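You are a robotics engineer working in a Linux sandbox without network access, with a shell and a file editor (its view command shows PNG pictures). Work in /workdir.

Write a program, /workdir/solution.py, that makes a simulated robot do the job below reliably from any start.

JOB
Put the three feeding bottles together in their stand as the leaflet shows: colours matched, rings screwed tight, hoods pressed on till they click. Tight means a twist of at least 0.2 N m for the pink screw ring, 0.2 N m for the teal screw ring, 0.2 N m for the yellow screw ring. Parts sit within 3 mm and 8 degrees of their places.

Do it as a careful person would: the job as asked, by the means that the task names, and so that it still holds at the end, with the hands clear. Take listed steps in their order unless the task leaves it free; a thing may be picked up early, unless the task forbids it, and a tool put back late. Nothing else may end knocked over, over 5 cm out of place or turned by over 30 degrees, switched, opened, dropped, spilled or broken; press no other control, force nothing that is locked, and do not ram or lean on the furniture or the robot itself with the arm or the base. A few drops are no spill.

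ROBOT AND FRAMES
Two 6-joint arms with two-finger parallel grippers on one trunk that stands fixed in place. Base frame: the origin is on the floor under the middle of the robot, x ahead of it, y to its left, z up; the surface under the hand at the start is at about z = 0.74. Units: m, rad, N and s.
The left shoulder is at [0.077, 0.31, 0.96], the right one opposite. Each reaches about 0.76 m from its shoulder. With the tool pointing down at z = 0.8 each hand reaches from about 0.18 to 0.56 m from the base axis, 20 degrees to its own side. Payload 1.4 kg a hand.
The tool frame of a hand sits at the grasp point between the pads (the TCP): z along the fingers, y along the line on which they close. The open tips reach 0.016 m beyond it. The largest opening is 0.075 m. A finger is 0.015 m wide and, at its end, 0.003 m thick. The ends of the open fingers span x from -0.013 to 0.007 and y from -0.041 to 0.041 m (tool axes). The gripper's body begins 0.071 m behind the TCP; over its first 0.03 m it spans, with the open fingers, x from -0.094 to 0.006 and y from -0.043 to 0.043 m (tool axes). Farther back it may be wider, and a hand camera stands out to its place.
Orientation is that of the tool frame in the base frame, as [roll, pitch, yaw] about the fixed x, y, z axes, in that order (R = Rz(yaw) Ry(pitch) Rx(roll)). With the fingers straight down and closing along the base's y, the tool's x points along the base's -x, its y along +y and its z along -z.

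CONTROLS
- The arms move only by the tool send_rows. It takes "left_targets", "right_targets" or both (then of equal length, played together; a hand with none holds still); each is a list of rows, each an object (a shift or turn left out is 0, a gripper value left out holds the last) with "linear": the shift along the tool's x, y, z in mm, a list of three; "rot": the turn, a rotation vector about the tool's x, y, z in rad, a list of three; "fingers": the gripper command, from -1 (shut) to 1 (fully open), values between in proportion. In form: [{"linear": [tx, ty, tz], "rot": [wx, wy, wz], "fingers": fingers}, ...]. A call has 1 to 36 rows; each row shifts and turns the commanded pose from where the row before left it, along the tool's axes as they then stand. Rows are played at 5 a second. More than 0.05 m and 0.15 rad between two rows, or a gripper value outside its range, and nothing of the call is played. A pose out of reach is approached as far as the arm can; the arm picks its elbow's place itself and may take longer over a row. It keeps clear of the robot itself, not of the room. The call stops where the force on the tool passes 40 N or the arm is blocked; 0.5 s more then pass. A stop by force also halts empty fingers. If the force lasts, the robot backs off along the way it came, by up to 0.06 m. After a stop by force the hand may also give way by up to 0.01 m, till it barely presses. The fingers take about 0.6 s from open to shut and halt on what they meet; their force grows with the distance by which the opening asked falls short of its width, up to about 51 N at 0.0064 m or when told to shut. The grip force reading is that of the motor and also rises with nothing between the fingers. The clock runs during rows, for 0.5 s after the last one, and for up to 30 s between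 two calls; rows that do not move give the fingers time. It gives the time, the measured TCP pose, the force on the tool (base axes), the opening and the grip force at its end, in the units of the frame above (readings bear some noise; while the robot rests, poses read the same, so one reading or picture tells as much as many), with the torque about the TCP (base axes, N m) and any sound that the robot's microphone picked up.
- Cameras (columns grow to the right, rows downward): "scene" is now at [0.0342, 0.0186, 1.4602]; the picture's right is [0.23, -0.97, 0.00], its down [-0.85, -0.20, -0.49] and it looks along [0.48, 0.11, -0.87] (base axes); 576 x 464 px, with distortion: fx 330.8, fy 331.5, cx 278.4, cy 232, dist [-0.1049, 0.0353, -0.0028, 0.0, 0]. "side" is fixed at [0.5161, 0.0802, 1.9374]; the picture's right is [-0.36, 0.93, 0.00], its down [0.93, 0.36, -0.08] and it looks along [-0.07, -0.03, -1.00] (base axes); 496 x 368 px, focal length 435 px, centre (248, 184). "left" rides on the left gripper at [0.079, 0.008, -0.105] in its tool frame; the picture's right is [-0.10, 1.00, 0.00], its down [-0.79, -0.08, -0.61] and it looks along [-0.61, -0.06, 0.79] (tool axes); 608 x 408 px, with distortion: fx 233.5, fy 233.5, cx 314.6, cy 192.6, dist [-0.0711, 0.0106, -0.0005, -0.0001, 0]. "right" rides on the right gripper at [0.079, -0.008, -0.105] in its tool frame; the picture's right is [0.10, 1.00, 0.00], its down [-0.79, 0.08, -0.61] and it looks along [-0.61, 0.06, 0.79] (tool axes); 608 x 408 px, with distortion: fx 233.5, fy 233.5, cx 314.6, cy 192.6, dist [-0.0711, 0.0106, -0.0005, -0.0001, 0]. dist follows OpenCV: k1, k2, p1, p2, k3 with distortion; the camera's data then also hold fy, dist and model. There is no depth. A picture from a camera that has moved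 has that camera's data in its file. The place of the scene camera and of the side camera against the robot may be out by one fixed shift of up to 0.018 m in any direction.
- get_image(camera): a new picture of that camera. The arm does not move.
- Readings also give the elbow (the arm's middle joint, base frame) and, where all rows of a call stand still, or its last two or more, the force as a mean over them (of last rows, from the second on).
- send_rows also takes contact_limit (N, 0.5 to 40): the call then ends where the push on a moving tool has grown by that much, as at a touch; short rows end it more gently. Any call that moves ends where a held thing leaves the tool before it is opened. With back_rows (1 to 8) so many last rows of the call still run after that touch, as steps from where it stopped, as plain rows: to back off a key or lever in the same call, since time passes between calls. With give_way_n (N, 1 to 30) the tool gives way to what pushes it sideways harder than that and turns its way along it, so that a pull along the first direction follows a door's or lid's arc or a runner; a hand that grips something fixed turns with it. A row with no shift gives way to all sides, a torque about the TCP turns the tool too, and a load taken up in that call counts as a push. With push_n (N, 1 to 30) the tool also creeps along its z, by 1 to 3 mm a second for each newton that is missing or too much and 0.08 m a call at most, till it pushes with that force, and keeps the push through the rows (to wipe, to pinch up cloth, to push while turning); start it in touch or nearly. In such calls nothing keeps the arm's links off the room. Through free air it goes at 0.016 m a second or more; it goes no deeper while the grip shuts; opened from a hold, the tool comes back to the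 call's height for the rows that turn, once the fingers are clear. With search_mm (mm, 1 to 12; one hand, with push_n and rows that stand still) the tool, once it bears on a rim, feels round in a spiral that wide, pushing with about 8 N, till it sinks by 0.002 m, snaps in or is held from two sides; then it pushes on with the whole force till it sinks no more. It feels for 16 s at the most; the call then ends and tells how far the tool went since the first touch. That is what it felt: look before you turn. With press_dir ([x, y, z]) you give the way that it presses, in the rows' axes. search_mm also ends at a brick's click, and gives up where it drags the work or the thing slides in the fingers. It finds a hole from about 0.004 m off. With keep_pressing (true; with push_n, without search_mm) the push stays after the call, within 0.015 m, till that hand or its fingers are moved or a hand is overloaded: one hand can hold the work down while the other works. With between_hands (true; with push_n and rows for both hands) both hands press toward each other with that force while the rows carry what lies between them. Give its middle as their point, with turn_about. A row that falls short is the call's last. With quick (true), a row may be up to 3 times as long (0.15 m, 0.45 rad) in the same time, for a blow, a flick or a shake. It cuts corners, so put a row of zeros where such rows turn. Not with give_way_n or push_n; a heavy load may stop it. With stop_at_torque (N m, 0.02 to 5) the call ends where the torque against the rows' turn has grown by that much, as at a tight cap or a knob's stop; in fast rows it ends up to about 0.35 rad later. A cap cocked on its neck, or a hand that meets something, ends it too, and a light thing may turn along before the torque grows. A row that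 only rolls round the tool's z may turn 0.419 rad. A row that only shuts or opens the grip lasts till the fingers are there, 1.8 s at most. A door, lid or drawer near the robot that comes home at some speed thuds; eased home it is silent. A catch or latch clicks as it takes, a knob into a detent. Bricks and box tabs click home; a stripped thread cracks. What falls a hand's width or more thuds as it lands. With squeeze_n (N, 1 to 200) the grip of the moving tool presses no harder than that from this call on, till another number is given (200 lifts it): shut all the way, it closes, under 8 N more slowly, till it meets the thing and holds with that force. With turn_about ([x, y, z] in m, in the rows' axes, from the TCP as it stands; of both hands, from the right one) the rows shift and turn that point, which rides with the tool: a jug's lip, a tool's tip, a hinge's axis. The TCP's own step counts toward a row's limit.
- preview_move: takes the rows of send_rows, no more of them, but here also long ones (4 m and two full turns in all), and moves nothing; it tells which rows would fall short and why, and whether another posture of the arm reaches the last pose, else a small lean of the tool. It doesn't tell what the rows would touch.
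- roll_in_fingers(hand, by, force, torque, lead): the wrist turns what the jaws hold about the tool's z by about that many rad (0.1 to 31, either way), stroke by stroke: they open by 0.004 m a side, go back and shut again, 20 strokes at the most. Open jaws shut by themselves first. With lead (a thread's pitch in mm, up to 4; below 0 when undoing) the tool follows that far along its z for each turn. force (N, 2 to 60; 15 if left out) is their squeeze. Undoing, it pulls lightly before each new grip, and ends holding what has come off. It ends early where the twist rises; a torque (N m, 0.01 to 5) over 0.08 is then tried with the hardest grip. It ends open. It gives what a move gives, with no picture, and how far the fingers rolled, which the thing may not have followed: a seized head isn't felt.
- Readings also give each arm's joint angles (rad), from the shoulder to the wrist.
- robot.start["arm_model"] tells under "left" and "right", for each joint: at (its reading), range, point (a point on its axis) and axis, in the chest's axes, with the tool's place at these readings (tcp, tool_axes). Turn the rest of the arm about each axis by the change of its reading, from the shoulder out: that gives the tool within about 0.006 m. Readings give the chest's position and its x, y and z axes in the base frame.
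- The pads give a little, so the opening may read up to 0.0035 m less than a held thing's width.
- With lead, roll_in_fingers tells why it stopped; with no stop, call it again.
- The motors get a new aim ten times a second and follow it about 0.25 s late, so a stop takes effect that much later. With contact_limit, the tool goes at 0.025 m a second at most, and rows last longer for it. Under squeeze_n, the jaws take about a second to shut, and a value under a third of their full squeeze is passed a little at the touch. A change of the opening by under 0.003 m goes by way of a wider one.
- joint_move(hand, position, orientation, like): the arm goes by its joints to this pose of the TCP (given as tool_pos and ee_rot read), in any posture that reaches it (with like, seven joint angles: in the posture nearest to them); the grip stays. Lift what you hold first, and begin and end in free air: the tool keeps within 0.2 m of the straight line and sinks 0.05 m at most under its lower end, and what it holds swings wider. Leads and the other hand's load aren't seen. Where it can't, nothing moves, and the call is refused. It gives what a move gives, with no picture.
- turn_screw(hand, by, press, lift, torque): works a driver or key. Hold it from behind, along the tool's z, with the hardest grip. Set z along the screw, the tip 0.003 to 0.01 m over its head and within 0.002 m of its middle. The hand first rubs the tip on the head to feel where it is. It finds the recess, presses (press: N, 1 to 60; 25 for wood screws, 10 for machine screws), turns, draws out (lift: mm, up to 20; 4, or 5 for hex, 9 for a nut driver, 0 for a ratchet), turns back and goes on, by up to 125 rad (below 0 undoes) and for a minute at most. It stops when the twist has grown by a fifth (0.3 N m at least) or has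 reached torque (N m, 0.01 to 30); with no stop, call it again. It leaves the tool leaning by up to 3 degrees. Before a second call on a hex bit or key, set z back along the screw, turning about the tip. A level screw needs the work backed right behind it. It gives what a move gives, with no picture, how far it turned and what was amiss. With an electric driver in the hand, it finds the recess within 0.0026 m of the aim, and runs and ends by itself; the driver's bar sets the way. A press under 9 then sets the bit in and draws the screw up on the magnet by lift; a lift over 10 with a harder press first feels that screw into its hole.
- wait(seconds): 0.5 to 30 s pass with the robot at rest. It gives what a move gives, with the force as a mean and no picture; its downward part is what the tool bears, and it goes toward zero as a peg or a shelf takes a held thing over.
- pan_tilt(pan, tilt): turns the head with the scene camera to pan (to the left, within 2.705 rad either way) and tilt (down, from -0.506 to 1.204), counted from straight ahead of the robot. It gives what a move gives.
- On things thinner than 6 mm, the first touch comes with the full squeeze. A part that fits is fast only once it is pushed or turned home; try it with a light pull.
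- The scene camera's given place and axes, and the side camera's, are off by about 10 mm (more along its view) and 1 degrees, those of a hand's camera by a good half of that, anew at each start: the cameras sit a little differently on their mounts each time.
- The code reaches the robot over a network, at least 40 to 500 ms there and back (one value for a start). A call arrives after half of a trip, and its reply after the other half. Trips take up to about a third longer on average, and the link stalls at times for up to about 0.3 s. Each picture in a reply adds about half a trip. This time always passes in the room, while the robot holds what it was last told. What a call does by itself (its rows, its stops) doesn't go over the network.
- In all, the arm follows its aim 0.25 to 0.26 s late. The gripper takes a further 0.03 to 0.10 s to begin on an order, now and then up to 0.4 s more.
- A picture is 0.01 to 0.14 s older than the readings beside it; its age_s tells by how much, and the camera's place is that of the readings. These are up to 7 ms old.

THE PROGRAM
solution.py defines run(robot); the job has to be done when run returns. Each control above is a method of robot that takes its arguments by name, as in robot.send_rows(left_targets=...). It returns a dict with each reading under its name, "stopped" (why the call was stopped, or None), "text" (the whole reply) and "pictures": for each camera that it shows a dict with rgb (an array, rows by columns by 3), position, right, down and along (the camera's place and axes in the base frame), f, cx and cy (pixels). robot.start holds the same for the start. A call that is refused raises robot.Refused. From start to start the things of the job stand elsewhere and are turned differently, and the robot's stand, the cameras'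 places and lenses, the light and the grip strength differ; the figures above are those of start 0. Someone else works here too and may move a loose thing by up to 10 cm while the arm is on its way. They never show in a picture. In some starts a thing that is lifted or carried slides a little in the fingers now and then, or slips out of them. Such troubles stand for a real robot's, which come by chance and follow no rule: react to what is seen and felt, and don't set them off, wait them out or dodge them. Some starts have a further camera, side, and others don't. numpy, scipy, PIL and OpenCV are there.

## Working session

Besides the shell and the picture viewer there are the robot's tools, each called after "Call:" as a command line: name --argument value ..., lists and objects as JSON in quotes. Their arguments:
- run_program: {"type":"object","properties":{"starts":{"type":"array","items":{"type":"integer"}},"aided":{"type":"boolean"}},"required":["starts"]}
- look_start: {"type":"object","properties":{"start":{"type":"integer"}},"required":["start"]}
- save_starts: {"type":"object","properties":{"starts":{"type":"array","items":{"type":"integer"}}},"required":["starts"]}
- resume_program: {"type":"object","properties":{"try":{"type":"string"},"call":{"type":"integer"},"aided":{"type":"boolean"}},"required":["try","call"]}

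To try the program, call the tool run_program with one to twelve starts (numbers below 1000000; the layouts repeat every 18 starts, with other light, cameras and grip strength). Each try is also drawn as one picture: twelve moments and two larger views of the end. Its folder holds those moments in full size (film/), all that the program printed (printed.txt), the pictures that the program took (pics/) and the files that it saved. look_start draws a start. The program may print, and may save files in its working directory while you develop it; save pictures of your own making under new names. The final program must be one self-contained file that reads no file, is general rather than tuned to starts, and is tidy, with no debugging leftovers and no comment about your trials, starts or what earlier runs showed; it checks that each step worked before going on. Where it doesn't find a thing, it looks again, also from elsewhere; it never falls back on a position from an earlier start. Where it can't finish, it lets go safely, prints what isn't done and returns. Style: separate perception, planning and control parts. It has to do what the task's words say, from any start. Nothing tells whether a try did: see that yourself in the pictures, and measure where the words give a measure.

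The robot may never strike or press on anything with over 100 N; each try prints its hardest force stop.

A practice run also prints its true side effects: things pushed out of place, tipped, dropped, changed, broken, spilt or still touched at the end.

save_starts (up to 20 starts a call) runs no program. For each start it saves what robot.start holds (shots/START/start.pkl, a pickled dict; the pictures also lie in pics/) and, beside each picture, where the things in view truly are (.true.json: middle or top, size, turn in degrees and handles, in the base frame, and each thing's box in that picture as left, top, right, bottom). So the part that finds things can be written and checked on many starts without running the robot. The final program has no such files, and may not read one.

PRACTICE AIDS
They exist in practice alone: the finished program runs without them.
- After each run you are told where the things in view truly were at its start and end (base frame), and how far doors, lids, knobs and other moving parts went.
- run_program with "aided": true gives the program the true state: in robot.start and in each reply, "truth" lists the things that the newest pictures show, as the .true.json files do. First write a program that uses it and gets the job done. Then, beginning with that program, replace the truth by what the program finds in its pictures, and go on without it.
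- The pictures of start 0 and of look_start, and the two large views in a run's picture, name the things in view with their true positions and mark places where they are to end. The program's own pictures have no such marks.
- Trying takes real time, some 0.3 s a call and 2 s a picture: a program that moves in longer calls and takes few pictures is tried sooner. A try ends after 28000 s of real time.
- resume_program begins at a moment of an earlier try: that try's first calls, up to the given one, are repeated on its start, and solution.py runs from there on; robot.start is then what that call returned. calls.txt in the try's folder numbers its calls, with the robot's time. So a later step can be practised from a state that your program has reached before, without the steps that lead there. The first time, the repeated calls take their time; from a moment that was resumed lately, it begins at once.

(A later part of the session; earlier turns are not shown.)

```bash
cd /workdir; cat src/c_plan.py
```

```text
# ======================================================================================
# Planning: collisions
# ======================================================================================

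def lattice(xs, ys, zs, step):
    return np.array(list(product(*(np.linspace(a, b, 1 + int(np.ceil((b - a) / step))) for a, b in (xs, ys, zs)))))


def finger_section(z):
    """Back, front and thickness of a finger at a depth along the tool's z, all in millimetres."""
    depths, *columns = np.array(FINGER[::-1]).T
    return [np.interp(z, depths, column) for column in columns]


def hand_cloud():
    """Points on the shut gripper, and the way each one goes as it opens."""
    finger = np.concatenate([lattice((back, front), (0, thickness), (z, z), 16)
                             for z in (16, 12, 6, 0, -7, -15, -24, -31, -38, -46, -54)
                             for back, front, thickness in [finger_section(z)]])
    body = np.concatenate([lattice((-94, 6), (-46, 46), (-70, -70), 20), lattice((20, 60), (-10, 10), (-104, -104), 20),
                           lattice((-9, 15), (-16, 16), (-18, 8), 16) + CAMERA_AT,
                           revolve([(33, z) for z in (-90, -112, -135)], np.arange(8) * np.pi / 4) - 44 * X])
    sides = np.repeat([0.5, -0.5, 0], [len(finger), len(finger), len(body)])
    return np.r_[finger, finger * (1, -1, 1), body] * MM, sides[:, None] * Y


HAND_CLOUD, HAND_OPENING = hand_cloud()
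WRIST_CLOUD = lattice((-35, 110), (-42, 42), (-38, 100), 45) * MM
FOREARM_CLOUD = lattice((60, 210), (-38, 38), (20, 20), 38) * MM
ROOMY = 26 * MM
# one arm waits in this posture while the other works
PARKED = {"left": np.array([0.5, -0.6, 0.1, 0.9, 0, 0]), "right": np.array([0, -0.6, 0.1, 0.9, 0, 0])}


class Terrain:
    """A height map of all that stands still, widened step by step to give rough distances."""

    CELL = 2 * MM
    CORNER = np.array([-0.05, -0.75])
    SIZE = np.array([600, 925])
    WIDENINGS = (1, 1, 2, 3, 5)
    DISTANCES = np.float32([-1, 1 * MM, 3 * MM, 6 * MM, 11 * MM, 19 * MM])
    TRUNK = block((-50, 165), (-500, 500), (0, 850)).points * MM

    def __init__(self, world, leave_out=(), towers=None):
        """With towers, the bottles are taken to stand in their wells already, up to that height."""
        table, half = world.table
        solids = [carry(table, block((-1, 1), (side * half[1], side * 1.5), (0, 2)).points) for side in (-1, 1)]
        for thing in world.things:
            if thing.known and thing not in leave_out and not isinstance(thing.parent, Tool):
                solids += np.split(carry(thing.pose, thing.shape.points), thing.shape.starts[1:-1])
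        if towers:
            solids += [world.well(colour)[:3, 3] * (1, 1, 0) + solid([(0.03, towers)]).points for colour in COLOURS]
        levels = [np.full(self.SIZE, TABLE, np.float32)]
        for points in sorted(solids + [self.TRUNK], key=lambda points: points[:, 2].max()):
            cells = ((points[:, :2] - self.CORNER) / self.CELL * 16).astype(np.int32)[:, ::-1]
            cv2.fillConvexPoly(levels[0], cv2.convexHull(cells), max(points[:, 2].max(), TABLE), shift=4)
        for cells in self.WIDENINGS:
            disc = np.hypot(*np.ogrid[-cells:cells + 1, -cells:cells + 1]) < cells + 0.3
            levels.append(cv2.dilate(levels[-1], disc.view(np.uint8)))
        self.levels = np.stack(levels, -1)

    def heights(self, points):
        cells = np.clip((points[..., :2] - self.CORNER) / self.CELL + 0.5, 0, self.SIZE - 1).astype(np.int32)
        return self.levels[cells[..., 0], cells[..., 1]]

    def clearance(self, points, upward=1.0):
        """The least distance of each cloud of points from the terrain; headroom counts upward times."""
        headroom = (points[..., 2:].astype(np.float32) - self.heights(points)).min(-2)
        return np.minimum(np.maximum(upward * headroom, self.DISTANCES).min(-1), ROOMY)


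# ======================================================================================
# Planning: ways to hold each part
# ======================================================================================

@dataclass(frozen=True)
class Site:
    """A place on a part at which the fingers may close, in millimetres and degrees."""
    at: tuple
    width: float
    opening: float
    tip: float
    cost: float = 0.0
    seat_tilt: float = -1.0
    turn: float = 0.0
    roll: float = 0.0
    floored: bool = False
    firmness: float = 1.0

    @property
    def contact(self):
        """The site as seen from the tool."""
        return np.array([-2, 0, 16 - self.tip]) * MM

    @property
    def frame(self):
        return shift(np.array(self.at) * MM) @ spin(Z, self.turn * DEG) @ spin(X, self.roll * DEG)

    def makeshift(self, gap):
        """The same site, good for nothing but setting the part down to take it anew."""
        return replace(self, width=gap / MM, seat_tilt=-1)

    def squared(self, kind, pose):
        """A part's pose from the tool once the pads have centred it and turned it square to themselves."""
        site = max(pose @ symmetries(kind) @ self.frame,
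                   key=lambda site: site[1, 1] - 20 * norm(site[:3, 3] - self.contact))
        squaring = about(site[:3, 3], small_move(np.r_[0, 0, 0, np.cross(site[:3, 1], Y)]))
        return shift(-site[1, 3] * Y) @ squaring @ pose

    def grasp(self, tilt):
        """The tool's pose on the part. Its tips pass the site by tip; if floored, they go no lower when tilted."""
        corners = np.array([(x, 0, z) for z, *xs, _ in FINGER[:3] for x in xs]) * MM - self.contact
        lift = self.floored * max((corners @ (np.sin(tilt), 0, np.cos(tilt))).max() - self.tip * MM, 0)
        ahead = self.floored * 2.5 * MM * np.sin(tilt)
        return self.frame @ shift((ahead, 0, lift)) @ spin(Y, -tilt) @ DOWN @ shift(-self.contact)

    def fouls(self, points):
        """Whether points of the part, given from the tool, meet the gripper anywhere but at the pads."""
        x, y, z = points.T / MM
        back, front, thickness = finger_section(z)
        beside = (abs(y) > self.width / 2 + 2) & (abs(y) < self.opening / 2 + thickness + 2)
        return (((beside | (z < -48)) & (z < 17.5) & (x > back - 1.5) & (x < front + 1.5)).any()
                or norm(points / MM - CAMERA_AT).min() < 22)

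    def room(self, points):
        """How far points of the part, given from the tool, stay from the open fingers."""
        x, y, z = points.T / MM
        back, front, thickness = finger_section(z)
        inside = self.opening / 2 - abs(y)
        return np.max([back - x, x - front, inside, -inside - thickness, z - 16], 0).min()

    def pinched(self, points, margin):
        """The width of what lies between the pads, were these larger by a margin all round."""
        x, y, z = points.T / MM
        back, front, _ = finger_section(z)
        between = (abs(y) < self.opening / 2) & (np.max([back - x, x - front, z - 16], 0) < margin)
        return np.ptp(y[between]) if between.any() else 0.0


SITES = {
    "bottle": [Site((0, 0, 26), 55, 75, tip=16, seat_tilt=100),
               Site((0, 0, 52), 42.6, 66, tip=8, cost=2, seat_tilt=100, floored=True)],
    "collar": [*(Site((0, 0, 23.5), 56, 75, tip=8, cost=abs(turn) / 30, seat_tilt=60, turn=turn)
                 for turn in range(-30, 31, 15)),
               *(Site((0, 0, 23.5), 56, 66, tip=5, cost=2.5, seat_tilt=60, turn=turn) for turn in (-57, -46, 46, 57)),
               *(Site((48, 0, 17), 8, 30, tip=8, cost=4, seat_tilt=75, turn=turn) for turn in (0, 180)),
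               *(Site((49.8, 0, -7.7), 9, 22, tip=6, cost=4, seat_tilt=90, turn=90 * side, roll=16 * side)
                 for side in (-1, 1)),
               *(Site((49.5, 0, 15), 9, 34, tip=6, cost=4, turn=turn * side)
                 for turn in (23, 46, 134, 157) for side in (-1, 1)),
               *(Site((radius * np.cos(angle * DEG), radius * np.sin(angle * DEG), 23.5), width, 26, tip=6, cost=3,
                      turn=angle + side, roll=roll) for angle in (45, 68, 90, 112, 135) for side in (-90, 90)
                 for roll, radius, width in ((-90, 25, 7), (0, 24, 9), (90, 25, 7)))],
    "straw": [Site((0, 0, 30), 41.4, 62, tip=10, seat_tilt=100),
              Site((0, 0, 30), 41.4, 52, tip=7, cost=2, seat_tilt=100),
              Site((0, 0, 37), 26.5, 42, tip=4, cost=14, seat_tilt=60, floored=True, firmness=0.55),
              *(Site((0, 0, height), 6.8, 26, tip=6, cost=cost) for height, cost in ((6, 3), (-5, 4))),
              *(Site((0, 10, 30), 21, 38, tip=5, cost=15, turn=90 + roll, roll=roll, firmness=0.55)
                for roll in (-90, 90)),
              Site((0, 0, 30), 41.4, 50, tip=4, cost=7, seat_tilt=100),
              *(Site((0, -1.7 * side, 32.3), 32, opening, tip=7, cost=cost, roll=45 * side)
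                for side in (-1, 1) for opening, cost in ((52, 4), (44, 6)))],
    "teat": [Site((0, 0, -8.5), 35.6, 58, tip=7.5, seat_tilt=66, floored=True),
             Site((0, 0, 12.5), 12.4, 36, tip=6, cost=3, floored=True)],
    "ring": [Site((0, 0, -0.5), 56.6, 75, tip=6, seat_tilt=48, floored=True),
             Site((0, 0, -0.5), 56.6, 66, tip=6, cost=2, seat_tilt=48, floored=True)],
    "hood": [Site((0, 0, -8), 54, 75, tip=10, seat_tilt=42, floored=True),
             Site((0, 0, 6), 52.6, 75, tip=10, cost=2, floored=True, firmness=0.35)],
}
SQUEEZE = {"bottle": 40, "collar": 40, "straw": 15, "teat": 12, "ring": 30, "hood": 30}


def symmetries(kind):
    """The turns that leave a part looking the same."""
    return spin(Z, np.linspace(0, 2 * np.pi, 2 if kind == "collar" else 48, endpoint=False))


def end_on(kind, eyes, degrees):
    """How nearly eyes, given in a part's frame, look along a straw, whose head then hides the way it points."""
    return (kind == "straw") * ramp(np.arccos(abs(eyes[:, 2]) / norm(eyes)) / DEG, degrees, 22)


Holds = namedtuple("Holds", "sites poses costs seatable body")


@lru_cache(None)
def holds(kind):
    """All holds on a kind of part; poses[hold, turn] runs over the part's symmetries."""
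    mix = np.random.default_rng(0)
    body = np.concatenate([mix.dirichlet(np.full(len(piece.points), 1 / len(piece.points)), 400) @ piece.points
                           for piece in SHAPES[kind].pieces])
    found = [(site, site.grasp(tilt * DEG), site.cost + (tilt / 60) ** 2, abs(tilt) <= site.seat_tilt)
             for site in SITES[kind]
             for tilt in range(-132, 133, 12 if site.roll or kind == "collar" and site.opening < 30 else 6)]
    sites, poses, costs, seatable = zip(*[hold for hold in found if not hold[0].fouls(carry(inv(hold[1]), body))])
    costs = costs + 4 * end_on(kind, carry(np.array(poses), CAMERA_AT[None] * MM)[:, 0], 37)
    return Holds(sites, symmetries(kind) @ np.array(poses)[:, None], costs, np.array(seatable), body)


@lru_cache(None)
def skewed(kind, x, z):
    """The moves that turn each hold out of square about the tool's x and z, and what that costs."""
    options = holds(kind)
    moves = about(np.array([[site.contact] for site in options.sites]), spin(X, x) @ spin(Z, z))
    if x == z == 0:
        return moves, options.costs
    body = options.body[:: 1 + len(options.body) // 1300]
    rooms = [site.room(carry(inv(pose), body)) for site, pose in zip(options.sites, options.poses[:, 0] @ moves[:, 0])]
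    return moves, options.costs + 20 * np.hypot(x, z) + 15 * ramp(np.array(rooms), 3, -1)


# ======================================================================================
# Planning: grasps, relays, views and paths
# ======================================================================================

class Trouble(Exception):
    """A step did not work out; the job looks again and tries anew."""


def backed_off(tools, distance):
    """Tool pose(s) raised in the plane of the pads."""
    way = Z - tools[..., 2, 1, None] * tools[..., :3, 1]
    return shift(distance * way / norm(way)[..., None]) @ tools


def posture_cost(joints):
    """Grows as joint readings near their ends, a straight elbow or a locked wrist; infinite past them."""
    spare = np.minimum(joints - JOINT_LOW, JOINT_HIGH - joints).min(-1)
    bend, side = joints[..., 2] - STRAIGHT_ELBOW, abs(joints[..., 4])
    cost = (2 * ramp(spare, 0.3, 0.05) ** 2 + 10 * ramp(bend, 0.65, 0.15) ** 3 + 3 * ramp(side, 0.3, 1.4) ** 2
            + 0.15 * joints[..., 5] ** 2 + 3 * ramp(joints[..., 1], -0.3, -0.9))
    return np.where((spare > 0.04) & (side < 1.4) & (abs(joints[..., 0]) < 1.45), cost, np.inf)


def densify(joints, step):
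    way = np.r_[0, np.cumsum(abs(np.diff(joints, axis=0)).max(1))]
    return resample(joints, way, np.linspace(0, way[-1], 2 + int(way[-1] / step)))


def press_limit(joints, wrench=PRESS):
    """How hard an arm can press before its command leads it so far that it counts as blocked."""
    tools = link_frames(joints)[:, -1, :3, 3]
    led = link_frames(joints + yielding(joints, tools, 15 * wrench))[:, -1, :3, 3]
    return 15 * GREATEST_LEAD / norm(led - tools)


def wedging(centre, side, share=1.0):
    """The motion that leans a bottle to a side, on the edge of its bottom, until it wedges in its well."""
    edge = centre * (1, 1, 0) + (TABLE + 6 * MM) * Z + 26.4 * MM * side
    return about(edge, spin(np.cross(Z, side), share * 6.5 * DEG))


def holding(side, press, moment=0.0):
    """The force that presses a leant bottle onto the edge of its bottom, and the moment that wedges it."""
    return np.r_[press * (0.1 * side - Z), moment * np.cross(Z, side)]


GREATEST_LEAD = 0.085
STROKE_OPENING = 0.07
Stroke = namedtuple("Stroke", "merit hand start angle press side")


class Planner:
    def __init__(self, world):
        self.world = world
        self.random = np.random.default_rng(1)

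    def clearance(self, terrain, hand, joints, gap, upward=1.0, load=None):
        """How far the arm, with its load, stays from everything else at each of several postures."""
        frames = self.world.tools[hand].frames(joints)
        gripper = carry(frames[:, 6], HAND_CLOUD + np.reshape(gap, (-1, 1, 1)) * HAND_OPENING)
        clouds = [gripper, carry(frames[:, 3], WRIST_CLOUD), carry(frames[:, 2], FOREARM_CLOUD)]
        if load is not None:
            clouds.append(carry(frames[:, 6] @ load.local, load.shape.points[:: 1 + len(load.shape.points) // 120]))
        other = HANDS[hand == "left"]
        own, others = frames[:, 2:, None, :3, 3], self.world.tools[other].frames(PARKED[other])[:, :3, 3]
        from_self = np.minimum(norm(own - others).min((1, 2)) - 0.15, frames[:, 3:, 0, 3].min(1) - 0.11)
        return np.minimum(terrain.clearance(np.concatenate(clouds, 1), upward), from_self)

    def costs(self, terrain, hand, tools, gaps, lift=0.03):
        """What it costs to bring the open fingers to each tool pose and to lift them away again."""
        tool, layout = self.world.tools[hand], tools.shape[:-2]
        tools, gaps = tools.reshape(-1, 4, 4), np.broadcast_to(gaps, layout).ravel()
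        out = np.where((abs(tools[:, 2, 1]) < 0.75) & (tools[:, 2, 2] < 0.2), 6 * tools[:, 2, 1] ** 2, np.inf)
< truncated lines 286-320 >
...  def nearest_rest(self, hand, part, gap):
        """The pose nearest to its usual rest in which a held part can touch down on free table."""
        terrain = Terrain(self.world)
        poses = combine(self.relay_poses(terrain, part, range(0, 181, 15)),
                        symmetries(part.kind)[::1 + 2 * (part.kind != "collar")])
        costs = self.costs(terrain, hand, poses @ inv(part.local), gap)
        if not np.isfinite(costs).any():
            raise Trouble(f"no place to put the {part}")
        return poses[np.argmin(costs + 20 * abs(tilt_of(poses) - usual_rests(part.kind)[-1][0] * DEG))]

    def open_view(self, hand, load):
        """Where a hand's camera shows neither its own gripper nor its load."""
        camera, gripper = self.world.cameras[hand], self.world.grippers[hand]
        hidden = (~camera.picture.valid).astype(np.uint8)
        for thing in filter(None, (gripper, load)):
            for patch in sketch(camera.picture, thing.shape, None, inv(camera.local) @ thing.local):
                cv2.fillConvexPoly(hidden, patch.pixels.astype(np.int32), 1)
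        hidden[[0, -1]] = hidden[:, [0, -1]] = 1
        return ~grow(hidden.view(bool), 10)

    def view(self, hand, points, gap, load=None, near=None, subject=(), distance=0.17, used=()):
        """Joints at which a hand's camera sees points from a distance: near a tool pose, away from the eyes used."""
        tool, camera, uniform = self.world.tools[hand], self.world.cameras[hand], self.random.uniform
        centre, count = points.mean(0), 1500
        heading = np.arctan2(*(centre - ARM_BASE[hand])[1::-1])
        tools = (shift(centre + uniform((-0.17, -0.17, distance - 0.15), (0.17, 0.17, distance + 0.03), (count, 3)))
                 @ spin(Z, heading + uniform(-2, 2, count)) @ spin(Y, uniform(-1.1, 0.3, count))
                 @ spin(X, uniform(-0.5, 0.5, count)) @ DOWN)
        if near is not None:
            tools = np.r_[tools, shift(uniform((-0.08, -0.08, 0.01), (0.08, 0.08, 0.13), (count, 3))) @ near
                          @ spin(X, uniform(-0.3, 0.3, count)) @ spin(Y, uniform(-0.3, 0.3, count))]
        joints = tool.solve(tools)
        costs = 0.15 * posture_cost(joints - tool.offset) + (0.5 * norm(joints - tool.joints) if near is None
                                                             else 2 * norm(joints - np.nan_to_num(tool.solve(near))))
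        tools, joints, costs = (values[np.isfinite(costs)] for values in (tools, joints, costs))
        eyes = (tools @ camera.local)[:, None, :3, 3]
        pixels = camera.picture.to_pixels(carry(inv(tools @ camera.local), points))
        shown = pick_pixels(self.open_view(hand, load), pixels)
        rays = points + np.linspace(0.05, 0.8, 16)[:, None, None, None] * (eyes - points)
        shown &= (rays[..., 2] > Terrain(self.world, subject).heights(rays)[..., 0]).all(0)
        costs += 8 * (1 - shown.mean(1)) + 3 * abs(norm(eyes[:, 0] - centre) / distance - 1)
        if subject and tilt_of(subject[0].pose) > 45 * DEG:
            costs += 6 * end_on(subject[0].kind, carry(inv(subject[0].pose), eyes[:, 0]), 65)
        for eye in used:
            costs += 3 * ramp(norm(eyes[:, 0] - eye), 0.12, 0.02)
        best = np.argsort(costs)[:400]
        room = self.clearance(Terrain(self.world), hand, joints[best], gap if load else WIDEST, load=load)
        if not (room > 0.018).any():
            raise Trouble("no free view")
        return joints[best[room > 0.018][0]]

    def path(self, hand, goal, gap, load=None):
        """Closely spaced joints from here to a goal: straight if that is free, else up, across and down."""
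        tool, terrain = self.world.tools[hand], Terrain(self.world)

        def climb(joints, height, stray):
            pose = tool.frames(joints)[-1]
            *drift, pitch = stray * self.random.normal((-0.02, 0, 0, -0.3), (0.05, 0.05, 0, 0.35))
            rises = np.arange(0, height - pose[2, 3], 0.015)[1:, None]
            pitching = about(pose[:3, 3], spin(spin(Z, joints[0])[:3, 1], pitch * ramp(rises[:, 0], 0, 0.12)))
            steps = tool.solve(shift(rises * Z + ramp(rises, 0.03, 0.12) * drift) @ pitching @ pose)
            steps = steps[np.isfinite(steps).all(1)] - tool.offset
            return np.vstack([joints, np.clip(steps, JOINT_LOW + 0.04, JOINT_HIGH - 0.04) + tool.offset])

        # a load is carried low, so that it does not fall far if it slips
        heights = np.arange(min(tool.position[2], tool.frames(goal)[-1, 2, 3], 1.0), 1.13, 0.025)
        trials = sorted(product(heights, range(8)), key=lambda trial: trial[0] + (0.012 if load else 0.3) * trial[1])
        best = np.inf, np.inf, None
        for count, (height, variant) in enumerate(trials):
            up, down = climb(tool.joints, height, variant > 0), climb(goal, height, variant > 0)[::-1]
            joints = densify(np.r_[up, down], 0.025)
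            room = self.clearance(terrain, hand, joints, gap, load=load)
            way = np.r_[0, np.cumsum(norm(np.diff(tool.frames(joints)[:, -1, :3, 3], axis=0)))]
            lack = (np.minimum(ROOMY, np.minimum(room[0] + 0.3 * way, room[-1] + 0.3 * (way[-1] - way))) - room).max()
            best = min(best, (way[-1] + 50 * lack, lack, joints), key=lambda tried: tried[0])
            if best[1] < np.interp(count, (10, 30), (3, 8)) * MM:
                break
        if best[1] > 21 * MM:
            raise Trouble("no free path")
        return best[2]

    def stroke(self, hand, ring, angle, press, side):
        """The best way to turn a ring or hood clockwise by up to an angle, pressed down and leant to a side."""
        options, tool = holds(ring.kind), self.world.tools[hand]
        usable = options.seatable & np.array([site is SITES[ring.kind][0] for site in options.sites])
        tools = shift(ring.position) @ options.poses[usable, ::-1]
        terrain, leant = Terrain(self.world, self.world.parts_at(ring.pose)), wedging(ring.position, side) @ tools
        costs = self.costs(terrain, hand, np.array([tools, leant]), STROKE_OPENING).max(0)
        costs += 6 * (tools[..., :3, 1] @ np.cross(Z, side)) ** 2
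        strength = np.zeros(costs.shape)
        strength[costs < 14] = press_limit(tool.solve(leant[costs < 14]), holding(side, 1))
        step, best = 2 * np.pi / tools.shape[1], Stroke(-np.inf, hand, None, 0, 0, side)
        weakest, dearest = strength, costs
        for steps in range(1, 1 + min(int(np.ceil(angle / step)), 26)):
            jump = norm(tool.solve(np.roll(tools, -steps, 1)) - tool.solve(np.roll(tools, 1 - steps, 1))) > 0.45
            weakest = np.minimum(weakest, np.roll(strength, -steps, 1)) * ~jump
            dearest = np.maximum(dearest, np.roll(costs, -steps, 1))
            turn = min(steps * step, angle)
            merit = np.where(weakest > 0, np.log(turn) + 3 * np.minimum(weakest / press, 1) - 0.08 * dearest, -np.inf)
            index = np.unravel_index(np.argmax(merit), merit.shape)
            if merit[index] > best.merit:
                start = shift(-ring.position) @ tools[index]
                best = Stroke(merit[index], hand, start, turn, min(weakest[index], press), side)
        return best


Pick = namedtuple("Pick", "cost hand site grasp")


class Route:
    """The cheapest way of a part to its seat: straight there, or set down on the table and taken anew."""

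    RELAY_COST, PINCH_COST = 5.0, 30.0
    # a pick that goes wrong may send the part out of reach, so its cost counts twice beyond this
    EASY = 8.0
    SKEWS = [(x * DEG, z * DEG) for x in range(-30, 31, 10) for z in range(-30, 31, 10) if 0 < np.hypot(x, z) < 33]

    def __init__(self, planner, part, seat, when="now"):
        """When is "now", "later" (once the earlier steps are done) or "early" (to a relay that stays in reach)."""
        self.planner, self.part, self.seat, self.holds = planner, part, seat, holds(part.kind)
        world, self.early, self.later = planner.world, when == "early", when == "later"
        gone = [part] + [other for other in world.parts
                         if self.later and STEPS.index(other.kind) < STEPS.index(part.kind)]
        towers = None if when == "now" else max(seat[2, 3] + part.shape.points[:, 2].max(), TABLE + 0.13)
        self.around_relays = Terrain(world, gone, towers)
        self.terrain = Terrain(world, gone) if self.early else self.around_relays
        self.around_seat = Terrain(world, gone + world.parts_at(seat))
        self.gaps = np.array([[site.opening * MM] for site in self.holds.sites])
        self.entry = ENTRIES[part.kind].clear
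        self.seating = {hand: self._reach(self.around_seat, hand, seat[None], self.holds.seatable, lift=self.entry)[0]
                        for hand in HANDS}

    def _reach(self, terrain, hand, poses, wanted=slice(None), stride=1, **options):
        """The cost of each hold on the part at each of its poses."""
        out = np.full((len(poses), len(self.gaps)), np.inf)
        tools = poses[:, None, None] @ self.holds.poses[wanted, ::stride]
        out[:, wanted] = self.planner.costs(terrain, hand, tools, self.gaps[wanted], **options).min(2)
        return out

    @cached_property
    def relays(self):
        """The relay poses, the cost from each to the seat, and for each hand the cost onward from each hold."""
        tilts = [rest[0] for rest in usual_rests(self.part.kind)]
        poses = self.planner.relay_poses(self.around_relays, self.part, tilts)
        shaky = (self.part.kind == "collar") & (tilt_of(poses) < 0.5)
        reach = {hand: self._reach(self.around_relays, hand, poses, stride=1 if self.part.kind == "collar" else 3)
                 for hand in HANDS}
        onward = self.seating
        for _ in range(2):
            rest = np.min([(reach[hand] + self.holds.costs + onward[hand]).min(1) for hand in HANDS], 0)
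            rest += self.RELAY_COST * (1 + 2 * shaky)
            onward = {hand: np.vstack([self.seating[hand], reach[hand] + rest[:, None]]).min(0) for hand in HANDS}
        if self.early:
            onward = {hand: (reach[hand] + rest[:, None]).min(0, initial=np.inf) for hand in HANDS}
        return poses, rest, onward

    def picks(self, skews):
        """For each hand and skew: the best grasp of each hold on the part where it lies, and its cost."""
        widths = np.array([[site.width * MM] for site in self.holds.sites])
        for hand, (x, z) in product(HANDS, skews):
            if norm(self.part.position - ARM_BASE[hand]) < 0.85:
                moves, own_costs = skewed(self.part.kind, x, z)
                grasps = self.holds.poses @ moves
                tools = self.part.pose @ grasps
                costs = self.planner.costs(self.terrain, hand, tools, self.gaps) + own_costs[:, None]
                if self.planner.world.parts_at(self.part.pose):
                    costs += np.minimum(self.planner.costs(self.terrain, hand, tools, widths), 25)
                for tool in self.part.tried_grasps:
                    costs += 4 * ramp(np.linalg.norm(tools - tool, axis=(2, 3)), 0.7, 0.2)
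                costs += np.maximum(costs - self.EASY, 0)
                yield hand, grasps[np.arange(len(grasps)), costs.argmin(1)], costs.min(1)

    def pinches(self, hand, count=50000):
        """Picks by any thin bit of the part, to fetch it from where no proper hold reaches."""
        part, random, site = self.part, self.planner.random, Site((0, 0, 0), 8, 30, tip=6)
        body = carry(part.pose, self.holds.body[:: 1 + len(self.holds.body) // 4000])
        heading = np.arctan2(*(part.position - ARM_BASE[hand])[1::-1])
        aside, tilt, roll = random.uniform((-0.8, 0, -1), (0.8, 1.25, 1), (count, 3)).T
        tools = (shift(random.choice(body, count)) @ spin(Z, heading + aside) @ spin(Y, -tilt) @ DOWN @ spin(Z, roll)
                 @ shift(-site.contact))
        costs = self.planner.costs(self.terrain, hand, tools, site.opening * MM)
        for index in np.flatnonzero(costs < 30)[:800]:
            points, grasp = carry(inv(tools[index]), body), inv(part.pose) @ tools[index]
            room, width = site.room(points), site.pinched(points, -2)
            if room > 2 and width > 4:
                x, y, z = grasp[:3, 1]
                there = replace(site, at=tuple(carry(grasp, site.contact)[0] / MM), width=width,
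                                turn=np.arctan2(-x, y) / DEG, roll=np.arcsin(z) / DEG)
                flaws = 6 * ramp(room, 8, 2) + site.pinched(points, 4) - width
                yield Pick(self.PINCH_COST + 2 * (costs[index] + flaws), hand, there, grasp)

    def best_pick(self, ready=None):
        def cheapest(onward):
            found = [Pick(np.inf, None, None, None)]
            for hand, grasps, costs in picks:
                total = costs + onward[hand] - 2 * (hand == ready)
                found.append(Pick(total.min(), hand, self.holds.sites[total.argmin()], grasps[total.argmin()]))
            return min(found, key=lambda pick: pick.cost)

        def easiest():
            return min((costs.min() for *_, costs in picks), default=np.inf)

        picks = list(self.picks([(0, 0)]))
        if easiest() > 13:
            picks += self.picks(self.SKEWS)
        direct = cheapest(self.seating)
        best = cheapest(self.relays[2]) if self.early or direct.cost > easiest() + self.RELAY_COST + 2 else direct
        if best.cost < self.PINCH_COST + 25 or self.later:
            return best
        nearer = min(HANDS, key=lambda hand: norm(self.part.position - ARM_BASE[hand]))
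        return min([best] + [pick for _ in range(4) for pick in self.pinches(nearer)], key=lambda pick: pick.cost)

    def best_goal(self, hand, site):
        """Where to take the part as it lies in the hand: a pose, and whether that is its seat."""
        def cheapest(terrain, poses, extra, **options):
            poses = poses[:, None] @ symmetries(self.part.kind)
            tools = poses @ inv(self.part.local)
            costs = self.planner.costs(terrain, hand, tools, site.opening * MM, **options) + extra
            return (costs.min(), poses.reshape(-1, 4, 4)[np.argmin(costs)]) if costs.size else (np.inf, None)

        fit_to_seat = site.seat_tilt > 0 and np.pi - tilt_of(self.part.local) < (site.seat_tilt + 10) * DEG
        ban = 0 if fit_to_seat and not self.early else np.inf
        seated = cheapest(self.around_seat, self.seat[None], ban, lift=self.entry)
        relayed = seated
        if seated[0] > self.RELAY_COST + 2:
            poses, onward, _ = self.relays
            risk = 25 * (1 - site.firmness) * norm(poses[:, :3, 3] - self.part.position)
            relayed = cheapest(self.terrain, poses, (onward + risk)[:, None])
        if min(seated[0], relayed[0]) == np.inf:
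            return self.planner.nearest_rest(hand, self.part, site.opening * MM), False
        return (seated[1], True) if seated[0] <= relayed[0] else (relayed[1], False)
```

```bash
cd /workdir; cat src/d_control.py; cat lg.sh; cat pp.py; sed -n 1,5p runs/052_start136/calls.txt | cut -c1-300
```

```text
# ======================================================================================
# Control
# ======================================================================================

class HeldOff(Trouble):
    """A hand does not get to its aim, most often because it rests on something."""


class Link:
    """The robot's controls; every reading is passed on to the world."""

    def __init__(self, robot, world):
        self.robot, self.world, self.readings = robot, world, robot.start
        self.heard_click = False
        world.follow(robot.start)

    def call(self, control, **arguments):
        try:
            reply = getattr(self.robot, control)(**arguments)
        except self.robot.Refused as refusal:
            raise Trouble(f"{control} was refused: {refusal}") from None
        self.heard_click |= any(sound in str(reply.get("heard")) for sound in ("snap", "click"))
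        if "left_tool_pos" in reply:
            self.readings = reply
            self.world.follow(reply)
        return reply

    def picture(self, camera):
        return self.world.develop(camera, self.call("get_image", camera=camera)["pictures"][camera])


class Arm:
    """One arm. Poses and joints are the true ones; the command leads them by what friction holds back."""

    ROWS_PER_CALL = 36
    # how far the commands usually lead the joints as they go backward and forward
    LEADS = np.array([[-4, -9, -15, -5, -8, -12], [4, 14, 2, 9, 8, 3]]) * 1e-3

    def __init__(self, link, hand):
        self.link, self.hand, self.tool = link, hand, link.world.tools[hand]
        self.command, self.command_known = self.tool.reading, False
        self.leads = self.LEADS
        self.load = self.site = None

    @property
    def gap(self):
        return self.link.readings[self.hand + "_finger_gap"]

    @property
    def stretched(self):
        """With its elbow nearly straight, the arm comes to rest a little elsewhere after every row that moves."""
        return bool(self.tool.reading[2] - STRAIGHT_ELBOW < 0.72)

    @property
    def borne(self):
        """Whether the hand rests on something: the shoulder lags by more than friction explains."""
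        return self.command[1] - self.tool.reading[1] > (0.036 if self.stretched else 0.028)

    def synchronise(self):
        """Set the robot's commanded pose to the measured one, so that it is known."""
        reading, readings = self.tool.reading, self.link.readings
        self.link.call("joint_move", hand=self.hand, position=readings[self.hand + "_tool_pos"],
                       orientation=readings[self.hand + "_ee_rot"], like=readings[self.hand + "_joint angles"])
        self.command, self.command_known = reading, True

    def send(self, commands, fingers=None, **options):
        """Play joint commands as rows; gives why the robot stopped, or None."""
        steps = [self.command]
        for command in np.clip(commands, JOINT_LOW, JOINT_HIGH):
            move = delta_of(inv(link_frames(steps[-1])[-1]) @ link_frames(command)[-1])
            count = 2 + int(max(norm(move[:3]) / 0.044, norm(move[3:]) / 0.138))
            steps += list(np.linspace(steps[-1], command, count)[1:])
        poses = link_frames(np.array(steps))[:, -1]
        moves = [delta_of(move) for move in inv(poses[:-1]) @ poses[1:]]
        rows = [{"linear": (move[:3] / MM).round(4).tolist(), "rot": move[3:].round(7).tolist()} for move in moves]
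        if fingers is not None:
            rows[-2]["fingers"] = fingers
        for first in range(0, len(rows), self.ROWS_PER_CALL):
            batch = rows[first:first + self.ROWS_PER_CALL]
            reply = self.link.call("send_rows", **{self.hand + "_targets": batch}, **options)
            self.command = self.tool.reading if reply["stopped"] else steps[first + len(batch)]
            self.command_known &= not reply["stopped"]
            self._check_load(reply["stopped"] or "")
            if reply["stopped"]:
                return reply["stopped"]
            if any("out of reach" in key for key in reply):
                self.synchronise()
                raise Trouble(f"the {self.hand} arm fell short")
        return None

    def _check_load(self, stopped):
        """If the grip gave way, shut it anew: the load is either gone, or held too badly to be put on."""
        if self.load is None or self.gap > 0.3 * self.site.width * MM and "left the tool" not in stopped:
            return
        part, self.load = self.load, None
        self.grip(SQUEEZE[part.kind] * self.site.firmness)
        if self.gap < 2.5 * MM:
            part.lose()
            raise Trouble(f"the {part} slipped out of the fingers")
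        self.load, self.site = part, self.site.makeshift(self.gap)
        part.loosen(part.spread(4, 12, np.zeros(3)))
        raise Trouble(f"the {part} slid in the fingers")

    def _commands(self, path):
        """Commands for a path of true joints, the readings that it should give, and each joint's last direction."""
        side, last, commands = np.zeros(6), self.tool.joints, []
        for joints in path:
            side, last = np.clip(side + (joints - last) / 0.0015, -1, 1), joints
            moved = abs(joints - self.tool.joints) > 0.004
            reading = self.tool.reading_for(joints, np.where(moved, side, self.tool.side))
            commands.append(reading + self.leads.mean(0) + side * np.ptp(self.leads, axis=0) / 2)
        return np.array(commands), reading, side

    def follow(self, path, learn=True):
        """Go along true joints; in free air, learn from the miss how far each joint has to be led."""
        if not np.isfinite(path).all():
            raise Trouble(f"out of the {self.hand} arm's reach")
        commands, reading, side = self._commands(path)
        stopped = self.send(commands)
        if stopped:
            raise Trouble(stopped)
        if learn and not self.stretched and not self.borne:
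            leads = self.leads + 0.6 * np.clip(reading - self.tool.reading, -0.008, 0.008) * (side == [[-1], [1]])
            self.leads = np.clip(leads, self.LEADS - 0.016, self.LEADS + 0.016)

    def travel(self, path):
        """Follow a long path at full speed, easing in and out."""
        poses = link_frames(path)[:, -1]
        moves = np.array([delta_of(move) for move in inv(poses[:-1]) @ poses[1:]])
        effort = np.max([norm(moves[:, :3]) / 0.035, norm(moves[:, 3:]) / 0.125,
                         abs(np.diff(path, axis=0)).max(1) / 0.125], 0)
        way = np.r_[0, np.cumsum(effort)]
        rows = np.arange(int(way[-1]) + 4)
        speeds = np.minimum(1, np.minimum((rows + 1) / 2.5, (rows[::-1] + 0.5) / 4))
        self.follow(resample(path, way, way[-1] * np.cumsum(speeds) / speeds.sum()), learn=False)
        if not self.command_known or abs(self.command - self.tool.reading).max() > 0.028:
            self.synchronise()

    def glide(self, *poses, speed=4 * MM, learn=True):
        """Go slowly in straight lines through poses."""
        line, last = [], self.tool.pose
        for pose in poses:
            move = delta_of(inv(last) @ pose)
            count = 1 + int(max(norm(move[:3]), 0.1 * norm(move[3:])) / speed)
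            line += [last @ small_move(move * (i + 1) / count) for i in range(count)]
            last = pose
        self.follow(self.tool.solve(np.array(line)), learn)

    def back_off(self, distance, speed=4 * MM):
        """Rise in the plane of the pads, as far as the arm reaches."""
        poses = backed_off(self.tool.pose, np.linspace(distance, 0, 12)[:, None])
        within_reach = self.tool.solve(poses)[:, 2] - self.tool.offset[2] > STRAIGHT_ELBOW + 0.2
        self.glide(poses[np.argmax(within_reach) if within_reach.any() else -1], speed=speed, learn=False)

    def settle(self, pose, point=np.zeros(3), tries=4):
        """Come down to a pose in free air, again and again until a point of the tool is closely there."""
        allowance = np.zeros(3)
        for attempt, tolerance in enumerate([0.9] * (tries - 1) + [1.5, 2, 2, 2.5, 2.5, 3, 3, 3, 3]):
            aim = shift(allowance) @ pose
            self.glide(*[backed_off(aim, 8 * MM)] * (attempt > 0), aim)
            miss = (carry(self.tool.pose, point) - carry(pose, point))[0]
            if max(norm(miss[:2]), 0.6 * abs(miss[2])) < tolerance * MM:
                return
            if self.borne and attempt > 1:
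                break
            if not self.borne and (attempt > 0 or self.stretched):
                allowance = np.clip(allowance - (0.5 if attempt < 3 else 0.3) * miss, -7 * MM, 7 * MM)
        raise HeldOff(f"the {self.hand} hand is held off its aim")

    def push(self, poses, wrenches, point, **options):
        """Go through poses while exerting forces and moments at a point; gives why the robot stopped, or None."""
        path = self.tool.solve(np.array(poses))
        if not np.isfinite(path).all():
            raise Trouble(f"out of the {self.hand} arm's reach")
        sides = np.clip(np.diff(path, axis=0, prepend=path[:1]) / 0.002, -1, 1)
        readings = np.array([self.tool.reading_for(joints) for joints in path])
        lead = yielding(path, carry(inv(self.tool.parent.pose), point), np.array(wrenches))
        return self.send(readings + lead + self.leads.mean(0) + sides * np.ptp(self.leads, axis=0) / 2, **options)

    def set_fingers(self, opening, **options):
        """Move the fingers, with the command in the middle of the friction so that the arm stays put."""
        command = self.command if self.stretched else self.tool.reading + self.leads.mean(0)
        self.send([command] * 3, fingers=2 * min(opening / WIDEST, 1) - 1, **options)

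    def grip(self, squeeze):
        self.set_fingers(0, squeeze_n=squeeze)

    def open(self, opening):
        self.load = None
        if abs(self.gap - opening) > MM:
            self.set_fingers(opening)


#!/bin/bash
# lg.sh 034_6 from to [width] [pattern]
awk -v a=$2 -v b=$3 '$1>=a && $1<=b' runs/${1/_/_start}/log.txt | grep -E "${5:-.}" | sed -E 's/ t[0-9]+ c[0-9]+ +/ /; s/ +/ /g; s/\[ /[/g; s/([0-9]{2})\.[0-9]?([] ])/\1\2/g; s/ \]/]/g; s/(handle|feeding|screw|teat) (collar|bottle|ring|hood)/\2/; s/ (pink|teal|yellow|blue|white) (collar|bottle|ring|hood|teat|straw) \[/ \2 [/g' | cut -c1-${4:-170}
import sys,glob,cv2
from dv import grid
# pp.py run cols scale [x0,y0,x1,y1] calls...   raw pictures of a run without debug hooks
run,cols,sc=sys.argv[1],int(sys.argv[2]),float(sys.argv[3]);a=sys.argv[4:];c=(0,0,9999,9999)
if ',' in a[0]: c=tuple(map(int,a.pop(0).split(',')))
d=glob.glob('/workdir/runs/'+run.replace('_','_start'))[0]
N=[int(l.split()[0]) for l in open(d+'/calls.txt') if 'get_image' in l]
F=sorted((f for f in glob.glob(d+'/pics/*.png') if '/000_' not in f),key=lambda f:int(f.split('/')[-1].split('_')[0]));assert len(F)==len(N),(len(F),len(N))
def im(n):
    i=cv2.imread(F[N.index(int(n))])[c[1]:c[3],c[0]:c[2]].copy();cv2.putText(i,n,(5,20),0,.6,(255,255,255),2);return i[...,::-1]
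grid([im(n) for n in a],cols,sc=sc)
1 0.9 s joint_move
2 4.4 s send_rows
3 5.4 s joint_move
4 8.7 s send_rows
5 10.0 s pan_tilt
```

```bash
cd /workdir; sed -n 284,322p src/c_plan.py; for s in 136; do awk '$2>1250 && $2<1520' runs/052_start$s/calls.txt | sed 's/send_rows/r/; s/get_image/IMG/; s/ s / /' | tr '\n' ';'; done; cat runs/052_start136/pics/$(ls runs/052_start136/pics | grep json | tail -1)
```

```text
        tools, gaps = tools.reshape(-1, 4, 4), np.broadcast_to(gaps, layout).ravel()
        out = np.where((abs(tools[:, 2, 1]) < 0.75) & (tools[:, 2, 2] < 0.2), 6 * tools[:, 2, 1] ** 2, np.inf)
        for weight, distance in ((1.0, 0.0), (0.3, lift)):
            chosen = np.flatnonzero(np.isfinite(out))
            joints = tool.solve(backed_off(tools[chosen], distance))
            out[chosen] += weight * posture_cost(joints - tool.offset)
            joints, chosen = joints[np.isfinite(out[chosen])], chosen[np.isfinite(out[chosen])]
            for first in range(0, len(chosen), 500):
                batch = slice(first, first + 500)
                room = self.clearance(terrain, hand, joints[batch], gaps[chosen[batch]], upward=4.0)
                out[chosen[batch]] += np.where(room > 2 * MM, weight * 1.5 * (ROOMY / np.maximum(room, MM) - 1), np.inf)
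        return out.reshape(layout)

    def relay_poses(self, terrain, part, tilts):
        """Poses in which a part could be set down on free table, between the arms or close by, to be taken up anew."""
        def free(points, level):
            return (terrain.heights(points)[..., level] < TABLE + MM) & (self.world.inside_table(points) > 0.015)

        spots = lattice((0.24, 0.68), (-0.46, 0.75), (TABLE, TABLE), 0.012)
        spots = spots[free(spots, 5)]
        around = revolve([(radius, 0) for radius in (0.04, 0.055, 0.07, 0.09)], np.arange(24) * np.pi / 12)
        room = free(spots[:, None] + around, 2).mean(1)
        central, close = np.maximum(*(norm(spots - base) for base in ARM_BASE.values())), norm(spots - part.position)
        poses = []
        for tilt in tilts:
            yaws = np.arange(0, 360 if tilt else 360 / len(symmetries(part.kind)), 45)
            for rest in spin(Z, yaws * DEG) @ spin(X, tilt * DEG):
                points = carry(rest, part.shape.points)
                merit = np.where(free(spots[:, None] + points[:: len(points) // 60], 4).all(1), room, -np.inf)
                for distance in [central] * 3 + [close] if len(yaws) > 1 else [central] * 6 + [close] * 4:
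                    if np.isfinite(merit.max()):
                        spot = spots[np.argmax(merit - distance)]
                        poses.append(shift(spot - points[:, 2].min() * Z) @ rest)
                        merit[norm(spots - spot) < 0.09] = -np.inf
        return np.reshape(poses, (-1, 4, 4))

    def nearest_rest(self, hand, part, gap):
        """The pose nearest to its usual rest in which a held part can touch down on free table."""
        terrain = Terrain(self.world)
533 1257.9 r;534 1258.1 IMG;535 1260.9 r;536 1262.8 r;537 1264.3 r;538 1265.9 r;539 1268.8 r;540 1275.2 r;541 1278.3 r;542 1279.9 r;543 1281.4 r;544 1281.7 IMG;545 1285.8 r;546 1286.0 IMG;547 1288.8 r;548 1290.6 r;549 1292.6 r;550 1294.3 r;551 1295.9 r;552 1298.9 r;553 1302.3 r;554 1305.4 r;555 1306.9 r;556 1308.5 r;557 1308.8 IMG;558 1309.6 IMG;559 1313.5 r;560 1314.5 joint_move;561 1314.7 IMG;562 1316.9 r;563 1318.8 r;564 1320.7 r;565 1322.7 r;566 1324.7 r;567 1326.4 r;568 1328.0 r;569 1329.9 r;570 1331.4 r;571 1333.0 r;572 1333.2 IMG;573 1336.2 r;574 1336.5 IMG;575 1343.7 r;576 1344.0 IMG;577 1346.4 r;578 1347.9 r;579 1348.2 IMG;580 1349.8 r;581 1351.9 r;582 1353.7 r;583 1355.8 r;584 1357.8 r;585 1359.9 r;586 1362.3 r;587 1362.5 IMG;588 1370.4 r;589 1370.7 IMG;590 1373.6 r;591 1373.9 IMG;592 1377.5 r;593 1379.5 r;594 1381.6 r;595 1383.2 r;596 1384.9 r;597 1386.6 r;598 1386.9 IMG;599 1387.6 IMG;600 1390.2 r;601 1393.9 r;602 1394.1 IMG;603 1397.0 r;604 1398.7 r;605 1400.2 r;606 1401.9 r;607 1408.6 r;608 1410.5 r;609 1412.1 r;610 1413.7 r;611 1413.9 IMG;612 1422.6 r;613 1422.8 IMG;614 1425.7 r;615 1427.8 r;616 1429.5 r;617 1436.1 r;618 1438.1 r;619 1439.4 r;620 1440.9 r;621 1441.2 IMG;622 1449.1 r;623 1449.3 IMG;624 1452.2 r;625 1453.7 r;626 1455.4 r;627 1459.8 r;628 1461.7 r;629 1463.3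 r;630 1464.8 r;631 1465.1 IMG;632 1469.1 r;633 1469.3 IMG;634 1472.2 r;635 1473.7 r;636 1476.6 r;637 1480.0 r;638 1481.0 joint_move;639 1481.2 IMG;640 1483.9 r;641 1484.9 joint_move;642 1485.1 IMG;643 1489.1 r;644 1490.1 joint_move;645 1490.3 IMG;646 1493.5 r;647 1493.7 IMG;648 1497.5 r;649 1501.3 r;650 1501.5 IMG;651 1504.2 r;652 1506.0 r;653 1507.7 r;654 1509.4 r;655 1509.7 IMG;656 1513.3 r;657 1513.6 IMG;658 1518.1 r;659 1518.4 IMG;{"position": [0.3605, 0.1083, 0.97], "right": [0.6066, 0.7916, -0.0739], "down": [0.496, -0.3041, 0.8134], "along": [0.6214, -0.5299, -0.5771], "f": 233.5, "cx": 314.6, "cy": 192.6, "fy": 233.5, "dist": [-0.0711, 0.0106, -0.0005, -0.0001, 0], "model": "radial", "age_s": 0.041}
```

```bash
cd /workdir; grep -n "^class \|^def \|    def " src/b_see.py | cut -c1-140
```

```text
9:def undistortion(width, height, fx, fy, cx, cy, distortion):
17:def sample(image, pixels, order=cv2.INTER_LINEAR):
21:def pick_pixels(image, pixels):
26:def grow(mask, pixels):
30:def unblurred(strength, low, high):
36:class Picture:
39:    def __init__(self, data, camera):
53:    def _classify(self, red, green, blue):
83:    def extract(self, colours):
90:    def project(self, points):
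93:    def to_pixels(self, seen):
96:    def on_level(self, pixel, height):
106:def sketch(picture, shape, colour, seen_pose):
121:class Window:
124:    def __init__(self, picture, patches, margin):
129:    def cut(self, image):
136:    def depth(self, patches):
142:    def mask(self, patches):
150:class Filter:
151:    def __init__(self):
155:    def add(self, node, size):
160:    def update(self, jacobian, information, pull):
171:class Node:
174:    def __init__(self, belief, size=6):
181:    def pose(self):
185:    def position(self):
188:    def place(self, parent, local, *spreads):
194:    def spread(self, mm, degrees, pivot=None):
199:    def loosen(self, covariance):
202:    def change_axes(self, change):
209:    def nudge(self, delta):
212:    def own_motion(self):
215:    def motion(self):
222:class Camera(Node):
223:    def __init__(self, belief):
229:class Tool(Node):
237:    def __init__(self, belief, hand):
245:    def joints(self):
248:    def follow(self, reading):
261:    def reading_for(self, joints, side=0):
265:    def solve(self, tools):
268:    def frames(self, joints):
271:    def nudge(self, delta):
275:    def own_motion(self):
280:class Thing(Node):
281:    def __init__(self, belief, kind, colour):
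288:    def __str__(self):
291:    def spread(self, *spreads):
296:    def place(self, parent, local, *spreads):
301:    def lost(self):
305:    def leeway(self):
309:    def lose(self):
314:    def rides_on(self, other):
322:def best_shift(picture, own, others, reach, spread=np.inf):
345:class Fit:
354:    def __init__(self, picture, thing, others, prior, roam=False):
368:    def good(self):
373:    def beats(self, rival):
376:    def _sketch(self):
379:    def _share_in_view(self):
391:    def _pixel_jacobian(self, points, directions):
398:    def _slide(self):
415:    def _roam(self):
437:    def _outline(self):
473:    def _edges(self, colour, pixels, normals, spreads):
491:    def _refine(self, covariance):
532:def stated_pose(data):
539:def read_tool(readings, hand):
550:class World:
553:    def __init__(self):
569:    def part(self, kind, colour):
572:    def well(self, colour):
576:    def seat(self, kind, colour):
585:    def parts_at(self, pose):
590:    def covered(self, thing):
594:    def follow(self, readings):
601:    def develop(self, name, data):
615:    def backdrop(self, picture, leave_out, near=None):
629:    def fit(self, picture, thing, slack=0.0):
636:    def measure(self, picture, thing, slack=0.0, rival=None):
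652:    def seen_askew(self, picture, part):
663:    def track(self, picture, leave_out=()):
683:    def slack(thing):
690:    def find_turn(self, picture, collar):
701:    def find_table(self, picture):
708:        def best_run(values):
713:        def rectangle(turn):
723:    def find_leaflet(self, picture):
725:        def outline(inset):
740:    def inside_table(self, points):
745:    def ground(self, point):
753:    def plausible(self, point):
759:    def over_table(self, picture):
770:    def seeds(self, picture, colour, size, others):
784:    def rests(self, picture, thing, seed):
796:    def guesses(self, picture, thing, seed, others):
805:            def attempt(yaw, pixel, reach):
834:    def search(self, picture, wanted):
858:    def adopt(self, picture, thing, guess, absent):
860:        def explained(sighting, pose):
887:    def orient_tray(self, picture, tray):
899:    def discover(self, picture, review=()):
```

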